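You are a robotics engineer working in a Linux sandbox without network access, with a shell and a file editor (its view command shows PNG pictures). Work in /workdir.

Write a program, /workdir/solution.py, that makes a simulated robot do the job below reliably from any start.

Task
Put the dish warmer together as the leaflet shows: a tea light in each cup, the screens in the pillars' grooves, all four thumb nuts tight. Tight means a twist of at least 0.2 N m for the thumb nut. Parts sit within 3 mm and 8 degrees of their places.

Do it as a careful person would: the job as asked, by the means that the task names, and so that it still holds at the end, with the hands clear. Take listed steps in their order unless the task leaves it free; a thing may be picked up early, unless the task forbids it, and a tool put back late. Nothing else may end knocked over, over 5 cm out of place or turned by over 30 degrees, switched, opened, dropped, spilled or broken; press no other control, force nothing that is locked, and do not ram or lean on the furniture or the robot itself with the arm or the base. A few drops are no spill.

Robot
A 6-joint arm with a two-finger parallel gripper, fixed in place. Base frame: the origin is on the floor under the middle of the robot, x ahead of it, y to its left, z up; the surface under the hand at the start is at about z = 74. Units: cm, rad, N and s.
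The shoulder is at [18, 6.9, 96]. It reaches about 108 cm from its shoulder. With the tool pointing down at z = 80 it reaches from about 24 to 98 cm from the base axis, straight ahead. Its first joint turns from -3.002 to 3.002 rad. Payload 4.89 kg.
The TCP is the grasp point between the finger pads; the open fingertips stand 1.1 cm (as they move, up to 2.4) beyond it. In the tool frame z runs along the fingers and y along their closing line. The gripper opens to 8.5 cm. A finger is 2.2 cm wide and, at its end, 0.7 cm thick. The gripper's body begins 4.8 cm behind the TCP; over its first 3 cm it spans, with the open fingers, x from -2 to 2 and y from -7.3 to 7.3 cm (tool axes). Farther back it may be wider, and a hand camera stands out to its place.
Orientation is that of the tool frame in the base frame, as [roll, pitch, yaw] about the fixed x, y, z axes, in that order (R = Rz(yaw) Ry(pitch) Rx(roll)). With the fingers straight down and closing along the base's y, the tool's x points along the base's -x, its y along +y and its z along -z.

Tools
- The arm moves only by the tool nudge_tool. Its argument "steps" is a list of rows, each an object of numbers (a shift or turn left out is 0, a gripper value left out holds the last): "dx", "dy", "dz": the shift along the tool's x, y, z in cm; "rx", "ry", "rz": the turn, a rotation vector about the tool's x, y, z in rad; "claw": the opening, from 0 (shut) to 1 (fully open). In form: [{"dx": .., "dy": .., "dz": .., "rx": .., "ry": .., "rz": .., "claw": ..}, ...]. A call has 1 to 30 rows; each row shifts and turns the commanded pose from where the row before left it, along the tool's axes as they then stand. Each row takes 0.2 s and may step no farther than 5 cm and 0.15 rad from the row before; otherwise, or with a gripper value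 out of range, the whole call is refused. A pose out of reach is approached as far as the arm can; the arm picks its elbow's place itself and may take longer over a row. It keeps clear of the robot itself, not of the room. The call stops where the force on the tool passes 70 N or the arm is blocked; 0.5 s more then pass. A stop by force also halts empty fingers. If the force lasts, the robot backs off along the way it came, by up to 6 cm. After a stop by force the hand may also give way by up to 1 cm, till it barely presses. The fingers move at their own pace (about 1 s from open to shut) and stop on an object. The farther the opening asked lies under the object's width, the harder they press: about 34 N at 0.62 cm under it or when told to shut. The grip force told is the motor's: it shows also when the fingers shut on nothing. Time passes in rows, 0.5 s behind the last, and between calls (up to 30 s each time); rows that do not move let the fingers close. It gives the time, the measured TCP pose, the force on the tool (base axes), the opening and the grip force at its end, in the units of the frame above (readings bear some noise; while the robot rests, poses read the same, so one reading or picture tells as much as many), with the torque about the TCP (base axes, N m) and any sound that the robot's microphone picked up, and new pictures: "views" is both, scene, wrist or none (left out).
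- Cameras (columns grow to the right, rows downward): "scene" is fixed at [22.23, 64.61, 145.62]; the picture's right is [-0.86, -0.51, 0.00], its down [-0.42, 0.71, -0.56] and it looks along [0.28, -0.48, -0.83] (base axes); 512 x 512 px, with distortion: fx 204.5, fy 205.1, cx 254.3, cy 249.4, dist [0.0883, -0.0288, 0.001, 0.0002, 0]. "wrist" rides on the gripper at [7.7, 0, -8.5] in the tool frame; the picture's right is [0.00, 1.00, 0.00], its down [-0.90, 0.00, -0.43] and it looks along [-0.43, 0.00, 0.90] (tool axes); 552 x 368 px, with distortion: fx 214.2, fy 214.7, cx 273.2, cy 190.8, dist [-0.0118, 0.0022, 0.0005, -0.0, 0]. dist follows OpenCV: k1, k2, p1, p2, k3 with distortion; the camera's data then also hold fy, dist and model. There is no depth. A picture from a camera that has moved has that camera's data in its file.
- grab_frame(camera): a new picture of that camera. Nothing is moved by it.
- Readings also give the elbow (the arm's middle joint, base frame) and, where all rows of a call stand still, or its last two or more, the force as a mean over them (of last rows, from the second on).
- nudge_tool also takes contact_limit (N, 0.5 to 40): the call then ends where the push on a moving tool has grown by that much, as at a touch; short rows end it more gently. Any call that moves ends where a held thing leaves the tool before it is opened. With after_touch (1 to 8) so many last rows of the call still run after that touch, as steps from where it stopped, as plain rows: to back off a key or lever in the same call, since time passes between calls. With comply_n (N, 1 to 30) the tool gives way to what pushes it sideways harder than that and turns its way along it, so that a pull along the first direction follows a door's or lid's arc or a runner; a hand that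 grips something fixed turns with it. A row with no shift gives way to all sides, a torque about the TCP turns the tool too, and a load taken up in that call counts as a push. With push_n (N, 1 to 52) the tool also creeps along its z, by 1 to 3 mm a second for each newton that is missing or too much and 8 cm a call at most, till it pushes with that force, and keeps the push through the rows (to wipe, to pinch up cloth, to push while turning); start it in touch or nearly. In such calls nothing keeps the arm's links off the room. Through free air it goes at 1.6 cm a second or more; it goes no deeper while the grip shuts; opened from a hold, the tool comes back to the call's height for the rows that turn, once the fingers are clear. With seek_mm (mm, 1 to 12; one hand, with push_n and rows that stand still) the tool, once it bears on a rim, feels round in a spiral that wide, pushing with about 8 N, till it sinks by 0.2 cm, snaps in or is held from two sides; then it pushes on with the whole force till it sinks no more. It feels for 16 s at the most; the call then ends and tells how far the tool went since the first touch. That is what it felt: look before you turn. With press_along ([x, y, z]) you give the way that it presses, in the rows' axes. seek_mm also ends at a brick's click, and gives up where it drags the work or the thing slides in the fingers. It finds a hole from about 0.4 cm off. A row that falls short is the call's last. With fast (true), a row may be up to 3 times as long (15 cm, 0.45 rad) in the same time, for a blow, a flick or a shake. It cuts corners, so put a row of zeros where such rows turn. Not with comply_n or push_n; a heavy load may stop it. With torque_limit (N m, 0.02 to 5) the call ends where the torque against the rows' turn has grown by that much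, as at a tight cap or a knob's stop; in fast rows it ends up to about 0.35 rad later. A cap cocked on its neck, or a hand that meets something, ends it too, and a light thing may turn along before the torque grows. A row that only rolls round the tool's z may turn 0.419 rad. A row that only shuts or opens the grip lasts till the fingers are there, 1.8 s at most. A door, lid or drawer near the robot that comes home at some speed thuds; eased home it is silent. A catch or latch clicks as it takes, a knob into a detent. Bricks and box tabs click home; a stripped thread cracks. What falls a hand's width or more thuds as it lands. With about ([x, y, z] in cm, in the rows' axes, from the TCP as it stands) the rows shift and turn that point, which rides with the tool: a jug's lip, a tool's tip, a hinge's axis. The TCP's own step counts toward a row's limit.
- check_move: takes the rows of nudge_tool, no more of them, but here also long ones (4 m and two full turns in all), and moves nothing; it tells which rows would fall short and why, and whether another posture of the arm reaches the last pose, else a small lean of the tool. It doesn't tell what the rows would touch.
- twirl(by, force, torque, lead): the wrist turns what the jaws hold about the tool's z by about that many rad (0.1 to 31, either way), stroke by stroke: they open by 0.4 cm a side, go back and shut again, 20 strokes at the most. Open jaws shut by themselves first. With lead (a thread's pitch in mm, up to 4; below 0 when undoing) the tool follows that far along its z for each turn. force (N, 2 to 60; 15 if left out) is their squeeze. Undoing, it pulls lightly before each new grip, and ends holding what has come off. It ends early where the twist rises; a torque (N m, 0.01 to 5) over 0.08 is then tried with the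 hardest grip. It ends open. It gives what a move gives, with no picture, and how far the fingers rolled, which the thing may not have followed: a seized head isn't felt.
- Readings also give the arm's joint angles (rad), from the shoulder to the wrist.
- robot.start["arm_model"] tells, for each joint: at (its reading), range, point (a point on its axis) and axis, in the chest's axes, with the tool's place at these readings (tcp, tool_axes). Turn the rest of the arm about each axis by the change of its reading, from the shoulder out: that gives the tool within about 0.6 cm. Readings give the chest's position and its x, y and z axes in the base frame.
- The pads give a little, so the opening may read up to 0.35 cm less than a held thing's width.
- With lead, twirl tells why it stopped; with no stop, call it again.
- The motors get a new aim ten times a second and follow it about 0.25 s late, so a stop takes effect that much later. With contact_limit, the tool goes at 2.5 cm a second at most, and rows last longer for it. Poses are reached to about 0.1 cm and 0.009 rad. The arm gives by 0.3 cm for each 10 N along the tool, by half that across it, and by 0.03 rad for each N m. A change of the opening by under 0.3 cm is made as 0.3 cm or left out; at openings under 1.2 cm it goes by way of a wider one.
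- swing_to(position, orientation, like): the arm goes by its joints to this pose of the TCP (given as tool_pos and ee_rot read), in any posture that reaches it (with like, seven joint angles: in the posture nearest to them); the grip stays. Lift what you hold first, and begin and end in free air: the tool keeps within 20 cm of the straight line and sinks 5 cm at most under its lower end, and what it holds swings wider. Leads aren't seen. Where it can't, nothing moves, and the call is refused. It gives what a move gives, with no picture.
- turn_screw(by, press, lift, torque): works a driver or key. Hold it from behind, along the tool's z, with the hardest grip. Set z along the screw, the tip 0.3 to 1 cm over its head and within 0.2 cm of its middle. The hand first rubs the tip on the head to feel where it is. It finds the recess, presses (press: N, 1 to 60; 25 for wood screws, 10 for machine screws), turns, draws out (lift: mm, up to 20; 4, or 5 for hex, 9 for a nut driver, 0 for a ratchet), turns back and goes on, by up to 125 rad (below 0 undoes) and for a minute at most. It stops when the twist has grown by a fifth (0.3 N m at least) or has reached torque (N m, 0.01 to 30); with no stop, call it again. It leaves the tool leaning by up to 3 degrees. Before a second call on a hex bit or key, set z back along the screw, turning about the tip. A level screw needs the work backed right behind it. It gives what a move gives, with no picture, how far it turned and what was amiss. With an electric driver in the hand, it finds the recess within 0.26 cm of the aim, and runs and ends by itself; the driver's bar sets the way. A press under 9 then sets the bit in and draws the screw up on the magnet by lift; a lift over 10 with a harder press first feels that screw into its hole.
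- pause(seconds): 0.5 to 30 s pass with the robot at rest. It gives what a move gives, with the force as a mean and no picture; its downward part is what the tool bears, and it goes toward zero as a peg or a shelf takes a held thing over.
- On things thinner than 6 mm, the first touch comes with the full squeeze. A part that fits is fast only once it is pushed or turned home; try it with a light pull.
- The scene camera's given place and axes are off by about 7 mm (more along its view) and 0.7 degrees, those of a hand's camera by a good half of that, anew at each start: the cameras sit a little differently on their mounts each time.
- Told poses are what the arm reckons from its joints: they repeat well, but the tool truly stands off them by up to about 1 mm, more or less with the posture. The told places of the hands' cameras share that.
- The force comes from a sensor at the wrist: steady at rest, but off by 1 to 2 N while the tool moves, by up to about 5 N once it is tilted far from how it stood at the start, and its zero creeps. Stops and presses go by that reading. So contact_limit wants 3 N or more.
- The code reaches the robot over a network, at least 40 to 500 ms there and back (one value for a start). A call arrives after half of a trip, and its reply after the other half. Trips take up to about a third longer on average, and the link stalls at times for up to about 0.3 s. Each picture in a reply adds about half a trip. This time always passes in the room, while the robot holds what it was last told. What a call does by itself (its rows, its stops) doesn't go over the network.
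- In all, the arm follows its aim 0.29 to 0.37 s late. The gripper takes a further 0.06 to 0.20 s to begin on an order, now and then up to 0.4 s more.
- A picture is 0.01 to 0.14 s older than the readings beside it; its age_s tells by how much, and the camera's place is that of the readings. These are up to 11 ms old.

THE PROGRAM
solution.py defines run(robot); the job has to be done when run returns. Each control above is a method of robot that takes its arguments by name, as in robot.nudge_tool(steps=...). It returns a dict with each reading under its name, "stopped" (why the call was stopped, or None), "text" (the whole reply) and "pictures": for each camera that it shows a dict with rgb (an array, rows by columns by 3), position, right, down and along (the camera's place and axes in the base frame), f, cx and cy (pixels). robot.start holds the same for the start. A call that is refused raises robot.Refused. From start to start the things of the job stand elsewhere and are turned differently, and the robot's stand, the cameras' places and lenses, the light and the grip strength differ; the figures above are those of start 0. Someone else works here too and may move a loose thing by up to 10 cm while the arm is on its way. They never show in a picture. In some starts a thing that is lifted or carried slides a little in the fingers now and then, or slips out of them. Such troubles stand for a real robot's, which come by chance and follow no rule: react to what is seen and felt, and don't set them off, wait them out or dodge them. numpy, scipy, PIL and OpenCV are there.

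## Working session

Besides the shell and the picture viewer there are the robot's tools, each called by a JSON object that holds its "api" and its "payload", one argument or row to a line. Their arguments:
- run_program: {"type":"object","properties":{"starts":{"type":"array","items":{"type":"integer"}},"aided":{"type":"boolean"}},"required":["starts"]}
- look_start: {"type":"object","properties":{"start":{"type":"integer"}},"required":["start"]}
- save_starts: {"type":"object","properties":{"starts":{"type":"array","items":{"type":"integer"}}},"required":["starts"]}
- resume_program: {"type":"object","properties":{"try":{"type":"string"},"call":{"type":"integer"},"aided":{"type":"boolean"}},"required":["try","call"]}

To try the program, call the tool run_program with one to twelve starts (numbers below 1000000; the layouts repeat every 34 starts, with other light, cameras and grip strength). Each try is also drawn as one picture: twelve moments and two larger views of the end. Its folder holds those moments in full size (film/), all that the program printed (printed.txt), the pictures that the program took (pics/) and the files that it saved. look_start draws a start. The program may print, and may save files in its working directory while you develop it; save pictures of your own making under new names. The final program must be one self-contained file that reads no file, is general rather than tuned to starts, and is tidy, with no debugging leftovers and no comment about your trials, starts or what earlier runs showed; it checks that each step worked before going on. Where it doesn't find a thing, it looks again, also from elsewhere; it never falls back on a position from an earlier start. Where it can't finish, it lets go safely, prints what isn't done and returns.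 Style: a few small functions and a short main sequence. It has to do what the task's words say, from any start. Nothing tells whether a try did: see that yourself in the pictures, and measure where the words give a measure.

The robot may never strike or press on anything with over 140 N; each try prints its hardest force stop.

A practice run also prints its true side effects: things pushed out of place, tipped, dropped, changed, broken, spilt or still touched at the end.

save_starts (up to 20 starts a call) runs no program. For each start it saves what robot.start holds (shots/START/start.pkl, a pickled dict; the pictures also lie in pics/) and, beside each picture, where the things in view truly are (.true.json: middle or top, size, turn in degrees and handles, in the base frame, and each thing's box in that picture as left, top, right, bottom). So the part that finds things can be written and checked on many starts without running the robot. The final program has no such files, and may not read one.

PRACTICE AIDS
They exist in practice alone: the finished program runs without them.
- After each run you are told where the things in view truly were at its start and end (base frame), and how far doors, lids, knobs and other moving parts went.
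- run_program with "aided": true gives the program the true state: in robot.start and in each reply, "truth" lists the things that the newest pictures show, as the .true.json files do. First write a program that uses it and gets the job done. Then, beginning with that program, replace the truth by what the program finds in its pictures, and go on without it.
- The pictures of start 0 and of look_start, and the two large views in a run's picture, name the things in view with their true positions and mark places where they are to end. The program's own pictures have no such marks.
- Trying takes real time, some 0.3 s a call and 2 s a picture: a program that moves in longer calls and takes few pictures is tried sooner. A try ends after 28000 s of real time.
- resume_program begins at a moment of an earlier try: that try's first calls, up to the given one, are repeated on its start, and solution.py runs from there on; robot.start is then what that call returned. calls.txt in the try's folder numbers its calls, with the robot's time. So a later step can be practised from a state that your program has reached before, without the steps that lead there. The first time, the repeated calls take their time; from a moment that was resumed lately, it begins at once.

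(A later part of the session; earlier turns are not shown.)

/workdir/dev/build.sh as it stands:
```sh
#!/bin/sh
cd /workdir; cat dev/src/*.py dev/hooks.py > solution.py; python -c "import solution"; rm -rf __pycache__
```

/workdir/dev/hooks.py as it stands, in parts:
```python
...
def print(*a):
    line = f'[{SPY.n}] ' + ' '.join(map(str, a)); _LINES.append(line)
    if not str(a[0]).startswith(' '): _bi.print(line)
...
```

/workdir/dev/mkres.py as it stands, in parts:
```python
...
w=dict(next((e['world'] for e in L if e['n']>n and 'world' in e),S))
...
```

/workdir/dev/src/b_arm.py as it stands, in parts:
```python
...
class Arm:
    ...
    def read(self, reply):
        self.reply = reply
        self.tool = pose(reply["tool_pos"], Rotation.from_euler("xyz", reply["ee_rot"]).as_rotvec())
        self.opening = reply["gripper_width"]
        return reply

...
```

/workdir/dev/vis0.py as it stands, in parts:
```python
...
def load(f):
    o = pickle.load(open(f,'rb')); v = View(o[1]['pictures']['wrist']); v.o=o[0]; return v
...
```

```bash
cd /workdir; cat dev/src/g_hand.py dev/src/h_job.py; cat dev/hooks.py dev/mkres.py dev/exp7.py
```

```text
# ---------------------------------------------------------------- taking and putting down

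ANY_LEAN = np.arange(-18, 18) * math.pi / 18
OPEN_BY, RELEASE_BY = 1.7, 1.1


def pinch_pose(kind, pinch, lean):
    """The tool in the part's frame, leaning about its closing line."""
    x, y, tips, yaw, width = pinch
    half = kind.middle[2]
    tip = (x, y, half + (tips - half) * math.cos(lean)) + math.sin(lean) * heading(yaw)
    return hand_pose(tip, yaw, lean * heading(yaw)) @ pose((0, 0, -tip_depth(width)))


def backed(tool):
    """The tool drawn back along itself, as far as the reach allows."""
    ways = [tool @ pose((0, 0, -back)) for back in (7, 5.5, 4)]
    return next((way for way in ways if reachable(way)), ways[-1])


def grips(bench, thing, goals, pinches, leans):
    """The ways to grip the thing so that the hand stays off the table here and at one of the goals."""
    def level(tool):
        return tool[2, 2] < -0.5 and abs(tool[2, 1]) < 0.2
    floors = [carry(place, thing.kind.points)[:, 2].min() for place in (thing.pose, *goals)]
    for pinch, lean in itertools.product(pinches, leans):
        start, fingers = pinch_pose(thing.kind, pinch, lean), hand_boxes(pinch[4])
        if not (level(thing.pose @ start) and reachable(thing.pose @ start)):
            continue
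        for goal, floor in zip(goals, floors[1:]):
            hold = start
            if level(goal @ hold):
                for place, under in ((thing.pose, floors[0]), (goal, floor)):
                    lift = max(0, under + min(0.25, pinch[2]) - lowest(place @ hold, fingers))
                    hold = inverse(place) @ raised(place @ hold, lift)
                if math.dist(hold[:3, 3], start[:3, 3]) < 1.5:
                    yield thing.pose @ hold, goal @ hold, pinch[4]


def best_grip(bench, thing, goals, pinches, leans):
    """The tool's pose at the thing and at a goal, and the width there, with the most room."""
    cloud, rooms = bench.cloud(thing), {}

    def room(tool, opening, above):
        key = (tool.round(2).tobytes(), opening)
        if key not in rooms:
            ways = raised(tool, above), raised(tool, 3), backed(tool)
            rooms[key] = min(clearance(way, hand_boxes(opening), cloud) for way in ways)
        return rooms[key]

    def effort(grip):
        here, there, width = grip
        return (sum(3 * math.acos(min(1, -tool[2, 2])) + 0.1 * posture(tool)[1] ** 2 for tool in (here, there))
                + 0.15 * abs(posture(here)[1] - posture(bench.arm.tool)[1]) + width / 2
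                + 0.1 * math.dist(carry(there, (7.7, 0, 0))[:2], bench.base.middle[:2]))

    best, most = None, 0.1
    for grip in sorted(grips(bench, thing, goals, pinches, leans), key=effort):
        free = min(room(grip[0], grip[2] + OPEN_BY, 0), room(grip[1], grip[2] + RELEASE_BY, 1.0), 1.0)
        if free > most + 0.02:
            best, most = grip, free
        if most == 1.0:
            break
    return best


def take(bench, thing, goals, pinches, leans=(0,)):
    """Looks at the thing from close by and grips it. Returns the goal that this grip suits."""
    arm, name = bench.arm, thing.kind.name
    for looks in range(6):
        grip = best_grip(bench, thing, goals, pinches, leans)
        if grip is None:
            raise Trouble(f"there is no room to grip the {name}")
        here, there, width = grip
        if looks and apart(backed(here), arm.tool) < 1.5 and np.linalg.norm(turn_of(here @ inverse(arm.tool))) < 0.15:
            break
        notice(bench, bench.travel(backed(here), width + OPEN_BY), thing)
        if thing not in bench.things:
            raise Trouble(f"the {name} is not where it was seen")
    arm.move(backed(here), width + OPEN_BY)
    if arm.move(here, step=1.5, touch=6) and math.dist(arm.tool[:3, 3], here[:3, 3]) > 0.3:
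        raise Trouble(f"the fingers met something over the {name}")
    arm.fingers(width - 0.4 if thing.kind is TEA else 0, look=True)
    if abs(arm.opening - width) > 0.35:
        raise Trouble(f"the fingers shut to {arm.opening:.1f} cm on the {name}")
    bench.held, bench.grip, thing.held, thing.seat = thing, inverse(here) @ thing.pose, True, None
    bench.grip[2, 3] += (inverse(arm.tool) @ here)[2, 3]
    fit_held(bench, bench.view(), (0.15, 0.08, 0.02, 0, 0, 0.01))
    return there @ inverse(here) @ thing.pose


def fit_held(bench, view, doubt):
    frame = view.tool.copy()
    frame[:3, 3] = carry(view.tool, (0, 0, tip_depth(bench.arm.opening) - 0.7))
    fit(bench.held, [view], frame, doubt, reaches=(4, 2, 1.5))
    bench.grip = inverse(view.tool) @ bench.held.pose


def check_held(bench, view):
    """Sees whether the part has slid in the fingers, and where it is now."""
    thing = bench.held
    before = thing.pose
    slides = [x * view.tool[:3, 0] - z * UP for x in (0, -0.1, 0.1) for z in np.arange(-0.1, 1.2, 0.1)]
    sweep(thing, view, np.array(slides))
    if np.linalg.norm(view.project(thing.middle) - view.project(carry(before, thing.kind.middle))) < 1.5:
        thing.pose = before
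        fit_held(bench, view, (0.04, 0.04, 0.02, 0, 0.003, 0.004))
    else:
        fit_held(bench, view, (0.12, 0.05, 0.15, 0, 0.04, 0.01))
    if support(thing, view)[0] < 0.3:
        raise Trouble(f"the {thing.kind.name} does not show in the fingers")


def let_go(bench):
    arm, thing = bench.arm, bench.held
    if thing:
        thing.pose, thing.held, bench.held = arm.tool @ bench.grip, False, None
    arm.fingers(arm.opening + RELEASE_BY)
    arm.move(backed(arm.aim), step=2, look=True)


def put_down(bench, goal):
    """Sets the held part on the table."""
    check_held(bench, bench.travel(raised(goal @ inverse(bench.grip), 3)))
    tool, thing = goal @ inverse(bench.grip), bench.held
    bench.arm.move(raised(tool, 1.2))
    bench.arm.move(raised(tool, -0.6), step=0.6, touch=4)
    let_go(bench)
    thing.pose = goal


def free_places(bench, thing):
    """Places on bare table in easy reach, the near and roomy ones first."""
    bare = cv2.erode(cv2.morphologyEx(np.uint8(bench.bare > 0.7), cv2.MORPH_CLOSE, np.ones((7, 7))), np.ones((15, 15)))
    cells = GROUND[(bare > 0) & (bench.table() > 18) & (abs(np.linalg.norm(GROUND - SHOULDER, axis=2) - 65) < 18)]
    room = np.min([other.gap(cells) for other in bench.others(thing)], axis=0) - thing.kind.size.max() / 2
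    return cells[np.argsort(np.linalg.norm(cells - thing.middle, axis=1) - 8 * np.minimum(room, 9))]


def fetch(bench, thing):
    """Stands a small part upright at a free place."""
    place = free_places(bench, thing)[0]
    ends = [np.eye(4)] + [pose((0, 0, thing.kind.size[2]), (math.pi, 0, 0))] * (thing.kind is PILLAR)
    goals = [upright(*place, yaw) @ end for yaw in ALL_ROUND[::3] for end in ends]
    goal = take(bench, thing, goals, thing.kind.pinches, ANY_LEAN)
    put_down(bench, goal)
    thing.pose = upright(*place, yaw_of(goal))


def drag(bench, thing, farthest, near_enough):
    """Draws a large part over the table, by the shortest clear way after which it is near_enough."""
    cloud = bench.cloud(thing)
    cloud = cloud[cloud[:, 2] < TABLE + thing.kind.size[2]]
    inward = azimuth(thing.middle) + math.pi
    ways = [length * heading(inward + turn) for length in np.linspace(0, farthest, 10)[1:]
            for turn in sorted(np.linspace(-1.2, 1.2, 13), key=abs)]
    wanted = min(1.0, 0.9 * thing.gap(cloud).min())
    for way in ways:
        if near_enough(shifted(thing.pose, way)) and all(
                thing.gap(cloud - share * way).min() >= wanted for share in np.linspace(0.1, 1, 10)):
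            take(bench, thing, [shifted(thing.pose, way)], [*thing.kind.pinches, *thing.kind.handles], ANY_LEAN)
            bench.arm.move(shifted(bench.arm.aim, way), step=1, touch=25)
            return let_go(bench)
    raise Trouble(f"there is no clear way to draw the {thing.kind.name} nearer")


# ---------------------------------------------------------------- putting parts on the base

TRIALS = [np.zeros(3)] + [size * heading(turn * math.pi / 3) for size in (1, 2) for turn in (0, 2, 4, 3, 5, 1)]


def seated(bench, kind=None):
    return [thing for thing in bench.things if thing.seat is not None and kind in (None, thing.kind)]


def fit_base(bench, views):
    """Finds the base's exact place, and with it that of the parts on it."""
    base = bench.base
    others = bench.others(base)
    if support(base, views[0], others)[0] < 0.4:
        sweep(base, views[0], level_shifts(base, views[0], 1.2), (0, -0.04, 0.04), others)
    fit(base, views, base.pose, (0.15, 0.15, 0, 0, 0, 0.01), others)
    for thing in seated(bench):
        thing.pose = base.pose @ thing.seat
    if max(support(base, view, others)[0] for view in views) < 0.35:
        raise Trouble("the base is not where it was seen")


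def bring(bench, seat, entry):
    """Carries the held part over its seat, and measures both from there."""
    def hover():
        return raised(bench.base.pose @ seat @ inverse(bench.grip), entry + 2.5)
    middle = over_base(bench, yaw_and_lean(hover())[0], CARRY_HEIGHT + 4 + hover()[2, 3] - lowest(hover(), bench.boxes(8)))
    views = []
    for tool in (middle, hover()):
        if tool is not None:
            views.insert(0, bench.travel(tool))
            check_held(bench, views[0])
            fit_base(bench, views)
    bench.arm.dial(hover(), 0.003 if bench.held.kind.large else 0.01)
    return bench.base.pose @ seat


def height_over(bench, goal):
    return (bench.arm.tool @ bench.grip)[2, 3] - goal[2, 3]


def lower(bench, goal, height, touch=None):
    """Shifts the held part to so far over goal, without turning it."""
    arm = bench.arm
    place = goal[:3, 3] + height * UP - (arm.tool @ bench.grip)[:3, 3] + arm.tool[:3, 3]
    return arm.move(shifted(arm.aim, place - arm.aim[:3, 3]), step=1 if touch else 2, touch=touch)


def feel_in(bench, goal, entry, depth, steps=(0.12, 0.12, 0)):
    """Tries the part at goal and round it until it sinks by depth past the height entry."""
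    for trial in TRIALS:
        place = shifted(goal, bench.base.pose[:3, :3] @ (trial * steps))
        lower(bench, place, entry + 0.5)
        if not lower(bench, place, entry - depth, touch=4) or height_over(bench, goal) < entry - 0.27:
            return place
        lower(bench, place, entry + 0.5)
    raise Trouble(f"the {bench.held.kind.name} does not go into its place")


def press_home(bench, place):
    for _ in range(3):
        lower(bench, place, -0.5, touch=5)
        if height_over(bench, place) < 0.35:
            return
    raise Trouble(f"the {bench.held.kind.name} sticks {height_over(bench, place):.1f} cm over its seat")


def put_cup(bench, seat):
    press_home(bench, feel_in(bench, bring(bench, seat, RING_HEIGHT), RING_HEIGHT, 0.6))


def put_tea(bench, seat):
    rim_height = 1.5 - CUP_FLOOR
    feel_in(bench, bring(bench, seat, rim_height), rim_height, 0.6)


def put_on_rods(bench, seat):
    entry = ROD_TOP - seat[2, 3]
    press_home(bench, feel_in(bench, bring(bench, seat, entry), entry, 0.8))


def put_screen(bench, seat):
    goal = bring(bench, seat, PILLAR_HEIGHT)
    across = goal[:3, 1] * np.sign(goal[:3, 1] @ (bench.base.middle - goal[:3, 3]))
    for trial in TRIALS:
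        lower(bench, shifted(goal, 0.6 * across), PILLAR_HEIGHT + 1.5)
        lower(bench, shifted(goal, 0.6 * across), PILLAR_HEIGHT - 1, touch=6)
        bench.grip = inverse(bench.arm.tool) @ shifted(bench.arm.tool @ bench.grip, (PILLAR_HEIGHT - height_over(bench, goal)) * UP)
        lower(bench, shifted(goal, 0.6 * across), PILLAR_HEIGHT + 0.6)
        place = shifted(goal, goal[:3, :3] @ (trial * (0.12, 0.07, 0)))
        lower(bench, place, PILLAR_HEIGHT + 0.5)
        idle = np.array(bench.arm.reply["ft_torque"])
        blocked = lower(bench, place, PILLAR_HEIGHT - 0.6, touch=4)
        twist = (np.array(bench.arm.reply["ft_torque"]) - idle) @ across
        print('   screen', blocked, round(twist, 2), bench.arm.reply["contact_force"])
        if not blocked and abs(twist) < 0.1:
            return press_home(bench, place)
        lower(bench, place, PILLAR_HEIGHT + 1.5)
    raise Trouble("the screen does not go into its grooves")


def put_nut(bench, seat):
    entry = ROD_TOP - seat[2, 3]
    goal = feel_in(bench, bring(bench, seat, entry), entry, 0.8)
    for _ in range(4):
        reply = bench.arm.read(bench.robot.twirl(by=20, lead=1.25, torque=0.35))
        bench.arm.lose_aim()
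        print('   twirl', reply['stopped'], round(height_over(bench, goal), 2), reply['contact_force'])
        if reply["stopped"]:
            break
    if "twist" not in reply["text"] or abs(height_over(bench, goal)) > 0.6:
        raise Trouble("the thumb nut does not screw down tight")


def check_seat(bench, thing, seat):
    """Looks at the part from two sides, and notes where on the base it sits."""
    thing.pose = bench.base.pose @ seat
    views, (yaw, _) = [bench.view()], yaw_and_lean(bench.arm.tool)
    height = max(bench.arm.tool[2, 3], TABLE + CARRY_HEIGHT + 3) + 6 * thing.kind.large
    spots = [hand_pose((*thing.middle[:2], height) + 2 * heading(yaw + turn), yaw + turn) for turn in (1.3, -1.3, 2.2, -2.2)]
    spots = [tool for tool in spots if clearance(tool, hand_boxes(FULL_OPENING), bench.cloud()) > 1.5]
    spots.sort(key=lambda tool: math.dist(carry(tool, (7.7, 0, 0)), bench.base.middle) + abs(posture(tool)[1]))
    views += [bench.travel(tool, FULL_OPENING) for tool in spots[:1]]
    fit_base(bench, views)
    thing.pose, others = bench.base.pose @ seat, bench.others(thing)
    sweep(thing, views[-1], level_shifts(thing, views[-1], 0.4), (0,), others)
    fit(thing, views, thing.pose, (0.2, 0.2, 0.2, 0.04, 0.04, 0.1 * (thing.kind.period > 0)), others)
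    off = inverse(bench.base.pose @ seat) @ thing.pose
    score = max(support(thing, view, others)[0] for view in views)
    print('  seat', thing.kind.name, off[:3, 3].round(2), turn_of(off).round(3), round(score, 2))
    if score < 0.45 or np.linalg.norm(off[:2, 3]) > 0.3 or abs(off[2, 3]) > 0.35 or np.linalg.norm(turn_of(off)) > 0.09:
        raise Trouble(f"the {thing.kind.name} does not show in its place")
    fit(thing, views, thing.pose, (0.1, 0.1, 0, 0, 0, 0), others)
    thing.seat = seat @ upright(*off[:2, 3], 0, yaw_of(off))
    thing.pose = bench.base.pose @ thing.seat


def pick_out(bench, kind):
    """The loose parts of this kind, the nearest first; looks for one if none is known."""
    def loose():
        return [thing for thing in bench.of(kind) if thing.seat is None]
    if not loose():
        survey(bench, loose)
    if not loose():
        raise Trouble(f"no {kind.name} was found")
    return sorted(loose(), key=lambda thing: math.dist(thing.middle, SHOULDER))


def install(bench, kind, seat, put):
    period = kind.period or math.pi / 12
    seats = [seat @ pose(turn=turn * UP) for turn in np.arange(0, 6.2, period)]
    leans = (0, 0.17, -0.17, 0.35, -0.35) if kind is SCREEN else (0,)
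    for _ in range(4):
        goals, things = [bench.base.pose @ seat for seat in seats], pick_out(bench, kind)
        thing = next((thing for thing in things if best_grip(bench, thing, goals, kind.pinches, leans)), None)
        if thing:
            goal = take(bench, thing, goals, kind.pinches, leans)
            seat = min(seats, key=lambda seat: np.linalg.norm(turn_of(bench.base.pose @ seat @ inverse(goal))))
            bench.arm.move(raised(bench.arm.aim, 3), step=1.5)
            put(bench, seat)
            let_go(bench)
            return check_seat(bench, thing, seat)
        if kind is GRATE:
            drag(bench, things[0], 27, lambda place: math.dist(place[:2, 3], SHOULDER[:2]) < 87)
        else:
            fetch(bench, things[0])
    raise Trouble(f"the {kind.name} cannot be gripped")


def steps(bench):
    for x in RINGS:
        yield CUP, upright(x, 0, PLATE_TOP), put_cup
    for cup in seated(bench, CUP):
        yield TEA, upright(*cup.seat[:2, 3], PLATE_TOP + CUP_FLOOR), put_tea
    for x, y in RODS:
        yield PILLAR, upright(x, y, PLATE_TOP, math.pi * (x > 0)), put_on_rods
    for side in (1, -1):
        one, other = (carry(p.seat, (1.3, 0, 0)) for p in seated(bench, PILLAR) if p.seat[1, 3] * side > 0)
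        yield SCREEN, upright(*(one + other) / 2, math.atan((one - other)[1] / (one - other)[0])), put_screen
    yield GRATE, upright(0, 0, PLATE_TOP + PILLAR_HEIGHT), put_on_rods
    for x, y in RODS:
        yield NUT, upright(x, y, PLATE_TOP + PILLAR_HEIGHT + RAIL), put_nut


def run(robot):
    bench = Bench(robot)
    get_bearings(bench)
    for kind, seat, put in steps(bench):
        for _ in range(3):
            try:
                install(bench, kind, seat, put)
                break
            except Trouble as trouble:
                print(f"{kind.name}: {trouble}")
                if "not where" not in str(trouble):
                    return


# ================================================================ development only
import pickle as _pk, time as _time, builtins as _bi, traceback as _tb
class Spy:
    def __init__(s, robot):
        s._r = robot; s.start = robot.start; s.Refused = robot.Refused; s.last = robot.start; s.n = 0; s.log = []; s.bench = None; s.truth = []
        s._keep(robot.start, 'start', {})
    def _keep(s, o, name, kw):
        if 'tool_pos' in o: s.last = o
        if o.get('truth'): s.truth = o['truth']
        e = {k: v for k, v in o.items() if k not in ('pictures', 'arm_model')}; e.update(n=s.n, call=name, kw=kw)
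        e['stack'] = [f.name for f in _tb.extract_stack()[:-2] if f.name in globals() and f.name not in ('run', '_run')]
        if o.get('pictures') and 'wrist' in o['pictures']:
            e['pic'] = {k: v for k, v in o['pictures']['wrist'].items() if k != 'rgb'}
            e['state'] = {k: s.last[k] for k in ('tool_pos', 'ee_rot', 'gripper_width', 'clock')}
            e['png'] = cv2.imencode('.png', o['pictures']['wrist']['rgb'])[1]
            if s.bench: e['world'] = world(s.bench)
        s.log.append(e)
    def __getattr__(s, name):
        f = getattr(s._r, name)
        def call(**kw):
            o = f(**kw); s.n += 1; s._keep(o, name, kw); return o
        return call
def world(b):
    return dict(things=[(t.kind.name, t.pose.copy(), t.seat, t.held) for t in b.things], mount=b.mount, grip=b.grip)
SPY = None
_LINES = []
def print(*a):
    line = f'[{SPY.n}] ' + ' '.join(map(str, a)); _LINES.append(line)
    if not str(a[0]).startswith(' '): _bi.print(line)
_init = Bench.__init__
def _spy_init(self, robot):
    _init(self, robot); SPY.bench = self
Bench.__init__ = _spy_init
_lower = lower
def lower(bench, goal, height, touch=None):
    r = _lower(bench, goal, height, touch)
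    if touch: print('    lower', bench.held.kind.name, round(height, 2), '->', round(height_over(bench, goal), 2), r, bench.arm.reply['contact_force'], bench.arm.reply['ft_torque'])
    return r
_check_held = check_held
def check_held(bench, view):
    g = bench.grip.copy()
    try: _check_held(bench, view)
    finally: print('    held', (bench.grip[:3, 3] - g[:3, 3]).round(2), turn_of(bench.grip @ inverse(g)).round(3), np.round(support(bench.held, view), 2), 'at', bench.grip[:3, 3].round(2))
_fit_base = fit_base
def fit_base(bench, views):
    g = bench.base.pose.copy()
    try: _fit_base(bench, views)
    finally: d = inverse(g) @ bench.base.pose; print('    base', d[:2, 3].round(2), round(yaw_of(d), 4), np.round(support(bench.base, views[0], bench.others(bench.base)), 2))
def restore(bench, blob):
    import zlib, base64
    w = _pk.loads(zlib.decompress(base64.b64decode(blob))); names = {k.name: k for k in (*KINDS, RACK, LEAFLET)}
    bench.mount, bench.grip = w['mount'], w['grip']
    bench.seen, bench.bare, bench.white = (w[k].astype(np.float32) / 4 for k in ('seen', 'bare', 'white'))
    for n, p, seat, held in w['things']:
        t = Thing(names[n], p); t.seat, t.held = seat, held; bench.things.append(t)
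        if held: bench.held = t; t.pose = bench.arm.tool @ bench.grip
_run = run
def run(robot):
    global SPY
    SPY = Spy(robot); t = _time.process_time()
    try:
        _run(SPY)
    finally:
        b = SPY.bench
        _pk.dump(SPY.log, open('log.pkl', 'wb')); _pk.dump(dict(world(b), seen=b.seen, bare=b.bare, white=b.white), open('state.pkl', 'wb'))
        _bi.print('cpu', round(_time.process_time() - t), 'seated', len(seated(b))); open('lines.txt', 'w').write('\n'.join(_LINES) + '\n')
# mkres.py run call [extra.py]: solution.py that goes on from the world as believed at the first picture after that call
import sys,pickle,glob,zlib,base64,numpy as np,os
d=glob.glob(f'/workdir/runs/{sys.argv[1]}*')[0]; n=int(sys.argv[2])
L=pickle.load(open(d+'/log.pkl','rb')); S=pickle.load(open(d+'/state.pkl','rb'))
w=dict(next((e['world'] for e in L if e['n']>n and 'world' in e),S))
for k in ('seen','bare','white'): w[k]=np.minimum(S[k]*4,255).astype(np.uint8)
blob=base64.b64encode(zlib.compress(pickle.dumps(w))).decode()
os.system('/workdir/dev/build.sh')
extra=open(sys.argv[3]).read() if len(sys.argv)>3 else '''
def get_bearings(bench): restore(bench, BLOB)
_steps = steps
def steps(bench):
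    done = len(seated(bench))
    return itertools.islice(_steps(bench), done, None)
'''
open('/workdir/solution.py','a').write(f'\nBLOB = {blob!r}\n'+extra)
def _run(robot):
    bench = Bench(robot); restore(bench, BLOB); arm = bench.arm; thing = bench.held
    bench.grip = pose((-1.2, 0, 5.62)) @ np.diag([-1., 1, -1, 1]) @ pose(turn=(0, 0, math.pi * (bench.grip[0, 0] > 0)))
    P = sorted(seated(bench, PILLAR), key=lambda p: math.dist(p.middle, thing.middle))[:2]
    one, other = (carry(p.pose, (1.3, 0, 0)) for p in P)
    yaw = math.atan2(*(one - other)[1::-1]); yaw += math.pi * (abs(wrap(yaw - yaw_of(arm.tool @ bench.grip))) > 1.5)
    goal = upright(*(one + other) / 2, yaw)
    arm.dial(raised(goal @ inverse(bench.grip), 9), 0.003)
    across = goal[:3, 1] * np.sign(goal[:3, 1] @ (bench.base.middle - goal[:3, 3]))
    def feel():
        r = [robot.pause(seconds=0.6) for _ in range(3)]
        return np.array([[x['contact_force'][2], np.array(x['ft_torque']) @ arm.tool[:3, 1]] for x in r])
    def tilt():
        t = min([t for t in SPY.truth if t['name'] == 'wind screen'], key=lambda t: math.dist(t['centre'], arm.tool[:3, 3])); return t['tilt']
    for dx, dy in ((0, 0), (0.2, 0), (-0.2, 0), (0, 0), (0, 0.05), (0, -0.05), (0, 0.1), (0, -0.1), (0.1, 0), (-0.1, 0), (0, 0)):
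        side = shifted(goal, 0.6 * across)
        _lower(bench, side, 7.8); _lower(bench, side, 5.2, touch=6); h = height_over(bench, goal)
        now = arm.tool @ bench.grip
        bench.grip = inverse(arm.tool) @ upright(*now[:2, 3], goal[2, 3] + 6.2, yaw_of(now))
        _lower(bench, side, 6.8); _lower(bench, goal, 6.8); arm.move(arm.aim, look=True); v = bench.view(); g = bench.grip.copy()
        sweep(thing, v, np.arange(-0.8, 0.8, 0.05)[:, None] * thing.pose[:3, 0])
        fit(thing, [v], thing.pose, (0.1, 0.1, 0, 0, 0, 0.01)); bench.grip = inverse(arm.tool) @ thing.pose
        near = min(P, key=lambda p: math.dist(p.middle, v.camera[:3, 3])); before = near.pose
        fit(near, [v], near.pose, (0.1, 0.1, 0, 0, 0, 0.03), bench.others(near)); dn = inverse(goal)[:3, :3] @ (carry(near.pose, (1.3, 0, 0)) - carry(before, (1.3, 0, 0))); near.pose = before
        place = goal @ pose((dx, dy, 0)); _lower(bench, place, 6.6); f0 = feel()
        b1 = _lower(bench, place, 5.6, touch=6); h1 = height_over(bench, goal); f1 = feel(); arm.move(arm.aim, look=True); t1 = tilt()
        e = inverse(goal) @ arm.tool @ bench.grip
        print('x', dx, dy, 'lvl', round(h, 2), 'grip', bench.grip[:3, 3].round(2), round(wrap(yaw_of(bench.grip), math.pi), 4), 'near', dn[:2].round(2), 'err', e[:2, 3].round(2), round(yaw_of(e), 4), b1, round(h1, 2), 'tilt', t1, (f1 - f0.mean(0)).T.round(2).tolist())
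        _lower(bench, place, 7.8)
```

View /workdir/start0/pics/000_scene.png

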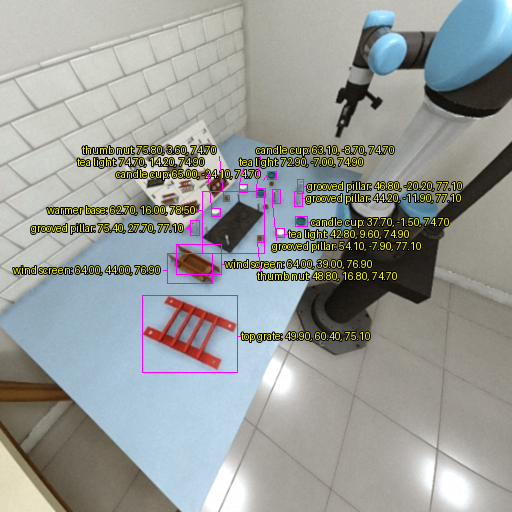

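```bash
cd /workdir; ls runs; ls runs/016_start3*; cat runs/016_start3*/lines.txt | tail -70; cat dev/lv.py dev/logm.py; ls dev/out
```

```text
002_start1
004_start0
005_start0
006_start0
007_start0
007_start1
007_start13
007_start14
007_start2
007_start24
007_start5
007_start8
008_start0
009_start0
010_start0
011_start0
012_start0
013_start0
014_start0
014_start2
014_start5
015_start1
016_start3
016_start4
017_start3
calls.txt
film
film.png
lines.txt
log.pkl
pics
printed.txt
solution.py
state.pkl
[102]     base [ 0.04 -0.01] -0.0003 [0.86 1.  ]
[103]     held [-0.03 -0.   -0.01] [ 0.    -0.001  0.   ] [0.81 0.78] at [-0.07  0.04  3.08]
[103]     base [ 0. -0.] 0.0004 [0.82 0.64]
[106]     lower tea light 0.4 -> 0.47 False [1.1, -0.8, 0.8] [0.01, 0.02, 0.04]
[109]     base [0.01 0.  ] -0.0009 [0.83 0.76]
[109]   seat tea light [-0.11  0.14  0.01] [ 0.028  0.026 -0.   ] 1.0
[117]     held [-0.04  0.03 -0.  ] [ 0.    -0.001  0.   ] [0.89 0.75] at [-0.13  0.06  5.74]
[117]     base [-0.01  0.01] 0.0006 [0.87 0.69]
[118]     held [ 0.01 -0.01  0.  ] [-0.    -0.    -0.001] [0.86 0.74] at [-0.11  0.05  5.74]
[118]     base [-0.01 -0.01] -0.0008 [0.83 0.51]
[121]     lower pillar 7.1 -> 7.05 False [0.3, 0.1, -0.8] [-0.01, 0.01, 0.03]
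[122]     lower pillar -0.5 -> -0.0 True [0.6, 0.2, 0.7] [-0.04, 0.09, 0.02]
[125]     base [-0.02 -0.01] 0.0007 [0.88 0.42]
[125]   seat pillar [ 0.02 -0.02 -0.03] [-0.002 -0.006  0.003] 0.72
[133]     held [-0.09  0.05 -0.01] [-0.    -0.002  0.001] [0.88 0.74] at [-0.11  0.05  5.66]
[133]     base [0.05 0.  ] -0.0002 [0.85 0.68]
[134]     held [-0.02  0.04  0.  ] [-0.    -0.002  0.   ] [0.85 0.76] at [-0.14  0.09  5.66]
[134]     base [-0.01  0.01] 0.0002 [0.82 0.39]
[137]     lower pillar 7.1 -> 7.09 False [0.1, -0.3, 0.0] [0.04, 0.02, 0.03]
[138]     lower pillar -0.5 -> 0.01 True [0.2, 0.3, 0.0] [-0.07, -0.02, 0.02]
[141]     base [-0.02 -0.  ] -0.0024 [0.94 0.3 ]
[141]   seat pillar [-0.06  0.1  -0.1 ] [0.009 0.005 0.011] 0.79
[149]     held [-0.07 -0.06 -0.  ] [-0.    -0.003 -0.   ] [0.87 0.74] at [-0.11 -0.06  5.72]
[149]     base [0.02 0.03] 0.0025 [0.89 0.45]
[150]     held [-0.02 -0.   -0.  ] [-0.    -0.002 -0.   ] [0.77 0.74] at [-0.13 -0.06  5.72]
[150]     base [0.01 0.01] 0.0001 [0.67 0.52]
[153]     lower pillar 7.1 -> 7.12 False [0.3, 0.9, -1.0] [-0.13, 0.05, 0.03]
[154]     lower pillar -0.5 -> 0.03 True [0.0, 0.6, 0.3] [-0.16, -0.01, 0.03]
[157]     base [-0.02 -0.  ] 0.0012 [0.82 0.43]
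[157]   seat pillar [ 0.11  0.02 -0.05] [ 0.006 -0.005  0.008] 0.82
[165]     held [0.01 0.04 0.  ] [-0. -0.  0.] [0.9  0.69] at [ 0.01 -0.34  5.74]
[165]     base [ 0.   -0.04] -0.0016 [0.85 0.67]
[166]     held [-0.01 -0.   -0.  ] [-0.    -0.    -0.001] [0.88 0.69] at [ 0.01 -0.34  5.73]
[166]     base [0.   0.02] -0.0007 [0.84 0.59]
[169]     lower pillar 7.1 -> 7.16 False [0.9, 0.4, -1.0] [-0.05, 0.06, 0.03]
[170]     lower pillar -0.5 -> 0.03 True [0.3, 0.7, 0.0] [-0.1, -0.01, 0.03]
[173]     base [0.03 0.03] 0.0031 [0.9  0.41]
[173]   seat pillar [-0.1   0.01 -0.06] [ 0.005  0.007 -0.005] 0.74
[183]     held [0.11 0.03 0.85] [0.    0.009 0.004] [0.82 0.51] at [-1.09  0.08  6.48]
[183]     base [-0.01 -0.06] -0.0028 [0.98 0.35]
[184]     held [-0.24  0.01 -0.2 ] [-0.    -0.058  0.001] [0.73 0.48] at [-1.33  0.09  6.28]
[184]     base [0.02 0.01] -0.0001 [0.87 0.31]
[191]     lower screen 5.2 -> 5.51 True [0.1, 0.1, 0.1] [-0.04, 0.02, 0.03]
[194]     lower screen 5.6 -> 6.26 True [0.4, 0.1, -2.0] [-0.03, 0.06, 0.0]
[194]    screen True -0.05 [0.4, 0.1, -2.0]
[197]     lower screen 5.2 -> 6.18 True [0.0, -0.1, 0.4] [-0.07, 0.1, 0.02]
[200]     lower screen 5.6 -> 5.63 False [0.0, 0.1, -0.5] [-0.03, 0.01, 0.02]
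[200]    screen False 0.11 [0.0, 0.1, -0.5]
[203]     lower screen 5.2 -> 6.17 True [-0.1, 1.5, 0.5] [-0.2, 0.03, 0.02]
[206]     lower screen 5.6 -> 5.95 True [0.5, 0.9, -0.8] [-0.12, 0.08, 0.01]
[206]    screen True -0.08 [0.5, 0.9, -0.8]
[209]     lower screen 5.2 -> 6.18 True [-0.2, -0.2, 0.8] [0.04, -0.04, 0.02]
[212]     lower screen 5.6 -> 6.1 True [0.3, 0.3, -0.9] [-0.06, 0.04, 0.01]
[212]    screen True -0.06 [0.3, 0.3, -0.9]
[215]     lower screen 5.2 -> 6.29 True [0.8, 0.5, -1.2] [-0.09, 0.13, 0.03]
[218]     lower screen 5.6 -> 5.86 True [0.7, 0.3, 0.4] [0.05, -0.05, 0.02]
[218]    screen True 0.09 [0.7, 0.3, 0.4]
[221]     lower screen 5.2 -> 6.1 True [0.3, 0.4, 0.8] [-0.1, 0.01, 0.02]
[224]     lower screen 5.6 -> 6.02 True [0.7, 0.4, -0.7] [-0.06, 0.1, 0.02]
[224]    screen True -0.04 [0.7, 0.4, -0.7]
[227]     lower screen 5.2 -> 6.21 True [0.2, 0.3, 0.0] [-0.08, 0.01, 0.02]
[230]     lower screen 5.6 -> 6.01 True [-0.4, 0.7, -0.2] [-0.06, -0.07, 0.01]
[230]    screen True 0.07 [-0.4, 0.7, -0.2]
[233]     lower screen 5.2 -> 6.2 True [0.6, 0.4, 0.4] [-0.09, 0.07, -0.01]
[236]     lower screen 5.6 -> 5.6 False [0.9, 0.6, -0.1] [-0.09, 0.11, 0.0]
[236]    screen False -0.06 [0.9, 0.6, -0.1]
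[237]     lower screen -0.5 -> 0.01 True [0.1, 0.9, -0.1] [-0.11, -0.02, 0.02]
[240]     base [-0.04  0.02] 0.0002 [0.93 0.29]
[240]   seat screen [-0.62 -0.19  0.59] [ 0.029  0.095 -0.028] 0.51
[240] screen: the screen does not show in its place
# lv.py run cols scale [crop] n... : pictures with the believed things drawn in
exec(open('/workdir/dev/dv.py').read())
KN={k.name:k for k in (*KINDS,RACK,LEAFLET)}
def things_of(w,T=None):
    out=[]
    for n,p,seat,held in w['things']:
        t=Thing(KN[n],T@w['grip'] if held and T is not None else p); t.seat=seat; t.held=held; out.append(t)
    return out
if __name__=='__main__':
    run,cols,sc=sys.argv[1],int(sys.argv[2]),float(sys.argv[3]); L=loadlog(run); P=[e for e in L if 'png' in e]; ims=[]; box=(0,0,552,368)
    final=pickle.load(open(glob.glob(f'/workdir/runs/{run}*')[0]+'/state.pkl','rb'))
    for a in sys.argv[4:]:
        if ',' in a: box=tuple(map(int,a.split(','))); continue
        lo,hi=map(int,(a.split('-')*2)[:2])
        for i,e in enumerate(P):
            if lo<=e['n']<=hi:
                w=P[i+1]['world'] if i+1<len(P) else final; v=viewof(e,w['mount']); T=[t for t in things_of(w,v.tool) if t.kind in KINDS]
                im=cv2.resize(v.picture['rgb'][box[1]:box[3],box[0]:box[2],::-1],None,fx=sc,fy=sc,interpolation=cv2.INTER_CUBIC if sc>1 else cv2.INTER_AREA)
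                for t in T:
                    for p in v.project(v.edges(t,[o for o in T if o is not t])[0]) if len(v.edges(t,[o for o in T if o is not t])[0]) else []: cv2.circle(im,tuple(((p-box[:2]+.5)*sc-.5).round().astype(int).tolist()),1 if sc>2 else 0,(0,255,0),-1)
                cv2.putText(im,f"{e['n']} {e['stack'][-3] if len(e['stack'])>2 else ''} {e['stack'][-1]}",(5,18),0,0.55,(0,0,255),2); ims.append(im)
    tile(ims,cols)
import sys,pickle,cv2,numpy as np
# logm.py run cols scale n...   (call numbers; a-b = all pictures in a range)
run,cols,sc=sys.argv[1],int(sys.argv[2]),float(sys.argv[3])
import glob
d=glob.glob(f'/workdir/runs/{run}*')[0]
L=pickle.load(open(d+'/log.pkl','rb')); ims=[]; crop=None
for a in sys.argv[4:]:
    if ',' in a: crop=list(map(int,a.split(','))); continue
    lo,hi=(list(map(int,a.split('-')))*2)[:2] if '-' not in a else map(int,a.split('-'))
    for e in L:
        if lo<=e['n']<=hi and 'png' in e:
            im=cv2.imdecode(e['png'],1)[:,:,::-1].copy()
            if crop: im=im[crop[1]:crop[3],crop[0]:crop[2]]
            im=cv2.resize(im,None,fx=sc,fy=sc,interpolation=cv2.INTER_CUBIC if sc>1 else cv2.INTER_AREA)
            cv2.putText(im,str(e['n']),(5,18),0,0.6,(0,0,255),2); ims.append(im)
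h=max(i.shape[0] for i in ims); w=max(i.shape[1] for i in ims)
ims=[cv2.copyMakeBorder(i,0,h-i.shape[0],0,w-i.shape[1],0) for i in ims]
while len(ims)%cols: ims.append(np.zeros_like(ims[0]))
cv2.imwrite('/workdir/dev/out/a.jpg',np.vstack([np.hstack(ims[r:r+cols]) for r in range(0,len(ims),cols)]),[1,92])
R.pkl
a.jpg
a.png
b.jpg
scene_0.jpg
scene_12.jpg
scene_24.jpg
wrist_0.jpg
wrist_12.jpg
wrist_24.jpg
```

```bash
cd /workdir; python - <<'E'
import re
s=open('dev/mkres.py').read()
s=s.replace("w=dict(next((e['world'] for e in L if e['n']>n and 'world' in e),S))",
"""w=dict(next((e['world'] for e in L if e['n']>n and 'world' in e),S))
prev=[e['world'] for e in L if e['n']<=n and 'world' in e][-1]
if any(t[3] for t in prev['things']) and not any(t[3] for t in w['things']): w=dict(prev)""")
open('dev/mkres.py','w').write(s)
E
python dev/mkres.py 016_start3 184 dev/exp7.py; python dev/lv.py 016_start3 2 1.4 183-184 238-240
```

```text
(no output)
```

{"api": "resume_program", "payload": {
  "try": "016_start3",
  "call": 184,
  "aided": true
}}

```text
start 3: the program ran to its end; ended at 658 s after 168 calls; force stops 0; side effects: dw screen1 is still touched; picture: runs/018_start3/film.png
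truly, at the start (base frame, cm): warmer base middle [73.7, -30.2, 78.5], turned 40.0 degrees; candle cup middle [47.8, -68.5, 74.7], turned -19.0 degrees; tea light middle [52.2, -30.3, 74.9], turned -126.0 degrees; candle cup middle [32.1, -59.3, 74.7], turned -48.0 degrees; tea light middle [63.0, -48.9, 74.9], turned 46.0 degrees; candle cup middle [39.6, -41.3, 74.7], turned 62.0 degrees; tea light middle [64.1, -62.8, 74.9], turned 33.0 degrees; grooved pillar middle [89.3, -32.6, 77.1], turned -12.0 degrees; grooved pillar middle [45.5, -58.1, 77.1], turned 94.0 degrees; grooved pillar middle [36.7, -33.5, 77.1], turned -157.0 degrees; grooved pillar middle [83.0, -44.5, 77.1], turned 104.0 degrees; wind screen middle [94.0, -17.7, 76.9], turned -45.0 degrees; wind screen middle [90.5, -21.2, 76.9], turned -45.0 degrees; top grate middle [111.3, -1.5, 75.1], turned 127.0 degrees; thumb nut middle [61.5, -55.6, 74.7], turned -39.0 degrees; thumb nut middle [66.7, -71.1, 74.7], turned 101.0 degrees
truly, at the end (base frame, cm): warmer base middle [73.7, -30.2, 78.5], turned 40.0 degrees; candle cup middle [78.8, -25.8, 75.9], turned 125.0 degrees; tea light middle [68.5, -34.5, 76.6], turned 139.0 degrees; candle cup middle [73.6, -30.1, 75.9], turned 52.0 degrees; tea light middle [78.8, -25.7, 76.6], turned 160.0 degrees; candle cup middle [68.5, -34.5, 75.9], turned -48.0 degrees; tea light middle [73.6, -30.1, 76.6], turned 58.0 degrees; grooved pillar middle [68.6, -41.5, 78.3], turned 40.0 degrees; grooved pillar middle [85.8, -27.3, 78.3], turned -140.0 degrees; grooved pillar middle [78.8, -18.8, 78.3], turned -140.0 degrees; grooved pillar middle [61.7, -33.0, 78.3], turned 41.0 degrees; wind screen middle [94.0, -17.7, 76.9], turned -45.0 degrees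; wind screen middle [70.4, -25.7, 85.3], turned 40.0 degrees; top grate middle [111.3, -1.5, 75.1], turned 127.0 degrees; leaflet middle [95.7, -57.5, 87.3], turned -137.0 degrees
[17] x 0 0 lvl 6.2 grip [-1.11  0.03  5.62] 0.0005 near [0.08 0.03] err [-0.05  0.03] 0.0019 False 5.81 tilt 2 [[3.83, 3.93, 3.93], [-0.46, -0.38, -0.42]]
[32] x 0.2 0 lvl 6.27 grip [-0.92  0.09  5.69] -0.003 near [0.06 0.01] err [0.1  0.05] 0.0054 False 5.8 tilt 2 [[3.5, 3.4, 3.3], [-0.47, -0.52, -0.47]]
[47] x -0.2 0 lvl 6.08 grip [-1.25  0.08  5.57] -0.0025 near [0.08 0.02] err [-0.26  0.05] 0.0029 False 5.82 tilt 2 [[3.6, 3.4, 3.2], [-0.44, -0.38, -0.4]]
[62] x 0 0 lvl 6.26 grip [-1.21  0.06  5.64] -0.0007 near [0.1  0.03] err [ 0.05 -0.01] 0.0011 False 5.59 tilt 1 [[1.0, 1.4, 1.0], [0.07, 0.09, 0.07]]
[77] x 0 0.05 lvl 6.15 grip [-0.96  0.07  5.59] -0.0023 near [0.11 0.03] err [-0.14  0.08] 0.0027 False 5.79 tilt 2 [[4.37, 4.17, 4.37], [-0.35, -0.37, -0.32]]
[92] x 0 -0.05 lvl 6.33 grip [-0.85  0.07  5.72] -0.0021 near [0.09 0.02] err [-0.04 -0.03] 0.0025 False 5.77 tilt 1 [[3.53, 3.03, 3.03], [-0.31, -0.39, -0.39]]
[107] x 0 0.1 lvl 6.08 grip [-1.24  0.06  5.6 ] -0.0007 near [0.08 0.01] err [-0.02  0.06] 0.0011 False 5.59 tilt 0 [[1.1, 0.8, 0.8], [-0.01, -0.1, -0.08]]
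[122] x 0 -0.1 lvl 6.13 grip [-1.    0.1   5.52] -0.0019 near [0.12 0.02] err [-0.05 -0.08] 0.0043 True 5.94 tilt 1 [[0.43, 0.33, 0.33], [0.06, -0.01, -0.01]]
[137] x 0.1 0 lvl 6.19 grip [-1.29  0.08  5.51] -0.0022 near [0.09 0.01] err [0.12 0.04] 0.0006 True 6.06 tilt 2 [[0.6, 0.6, 0.4], [0.04, -0.02, -0.01]]
[152] x -0.1 0 lvl 6.23 grip [-1.02  0.05  5.54] -0.0031 near [0.13 0.02] err [-0.19  0.01] 0.0055 False 5.84 tilt 2 [[4.23, 4.23, 3.73], [-0.36, -0.34, -0.37]]
[167] x 0 0 lvl 6.15 grip [-0.91  0.06  5.49] 0.0001 near [0.1  0.01] err [-0.06  0.02] 0.0003 False 5.81 tilt 2 [[4.63, 4.03, 4.53], [-0.41, -0.39, -0.41]]
cpu 1 seated 10
```

View /workdir/dev/out/a.jpg

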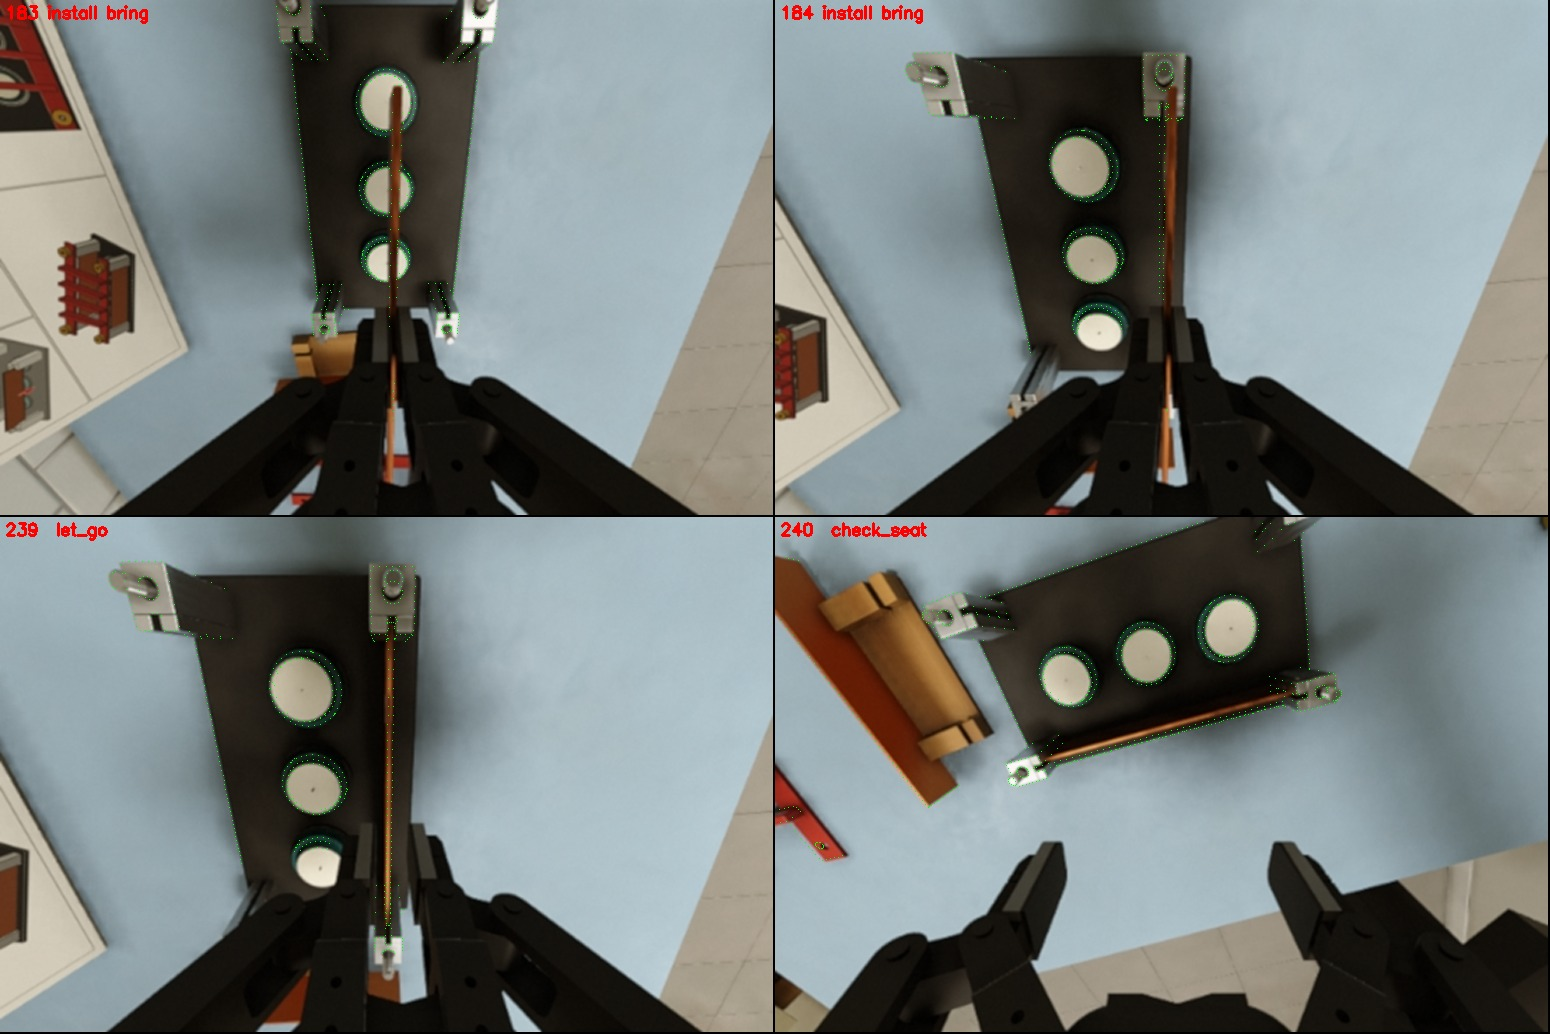

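```bash
cd /workdir; python - <<'E'
import pickle
L=pickle.load(open('runs/018_start3/log.pkl','rb'))
print([e['n'] for e in L if 'png' in e])
E
python dev/lv.py 018_start3 8 4.5 255,20,300,130 1-125
```

```text
[0, 8, 17, 23, 32, 38, 47, 53, 62, 68, 77, 83, 92, 98, 107, 113, 122, 128, 137, 143, 152, 158, 167]Traceback (most recent call last):
  File "/workdir/dev/lv.py", line 21, in <module>
    cv2.putText(im,f"{e['n']} {e['stack'][-3] if len(e['stack'])>2 else ''} {e['stack'][-1]}",(5,18),0,0.55,(0,0,255),2); ims.append(im)
                                                                             ~~~~~~~~~~^^^^
IndexError: list index out of range
```

View /workdir/dev/out/a.jpg

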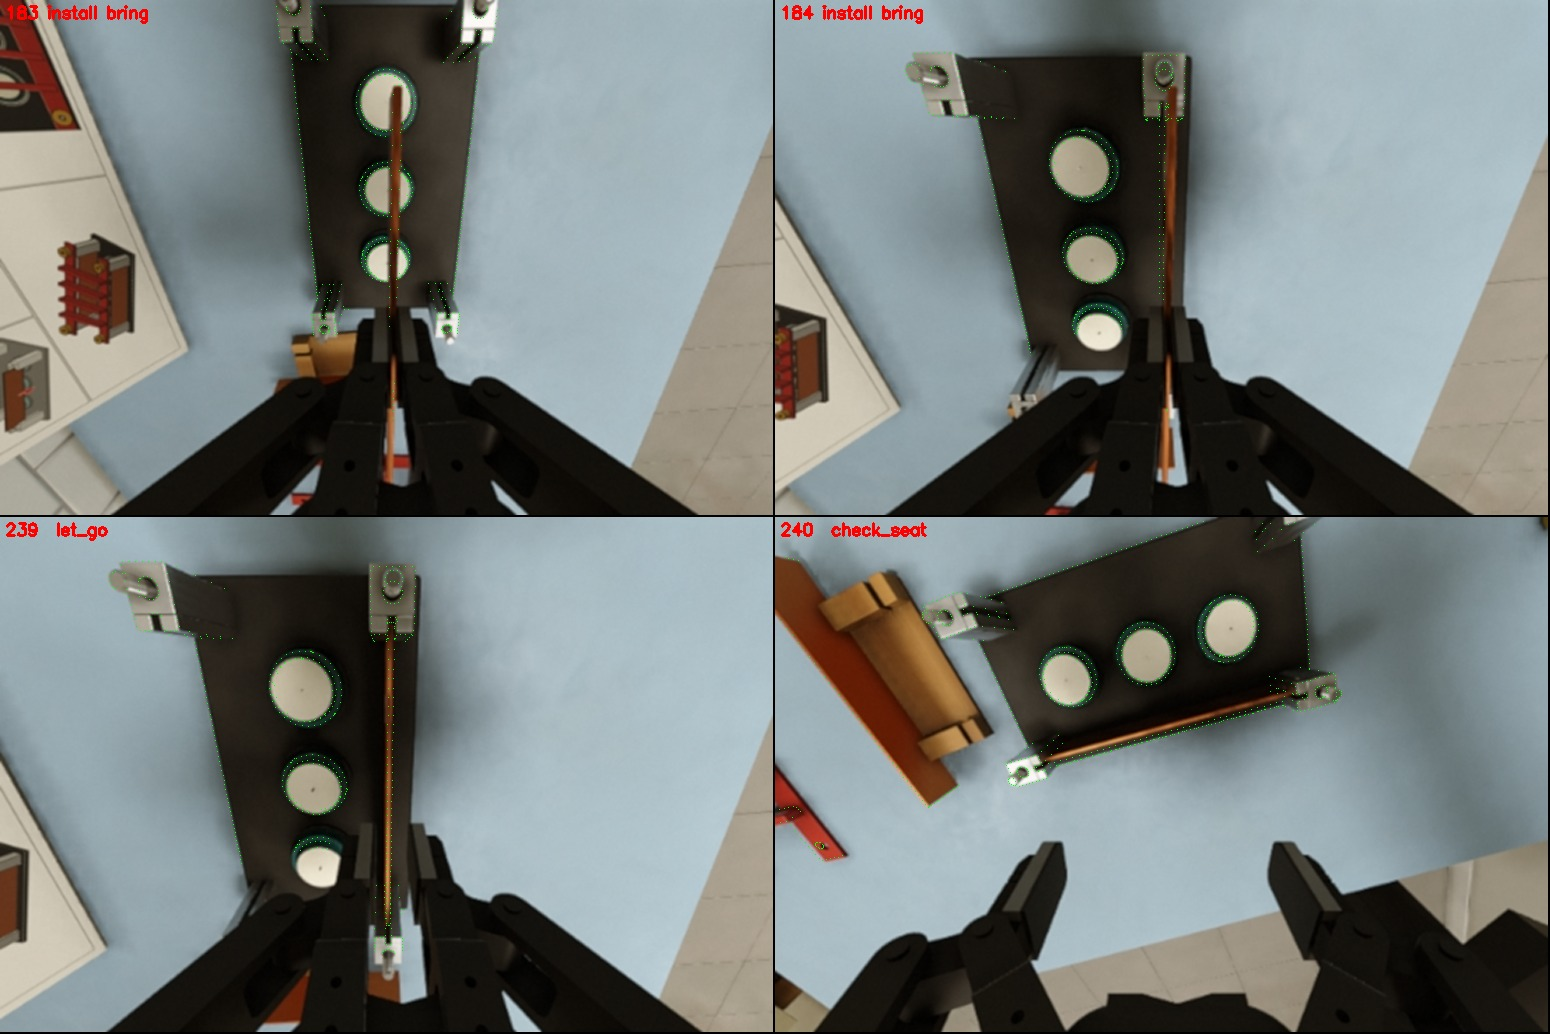

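```bash
cd /workdir; sed -i "s/{e\['stack'\]\[-1\]}/{(e['stack'] or [''])[-1]}/" dev/lv.py; python dev/lv.py 018_start3 8 4.5 255,20,300,110 1-125
```

```text
(no output)
```

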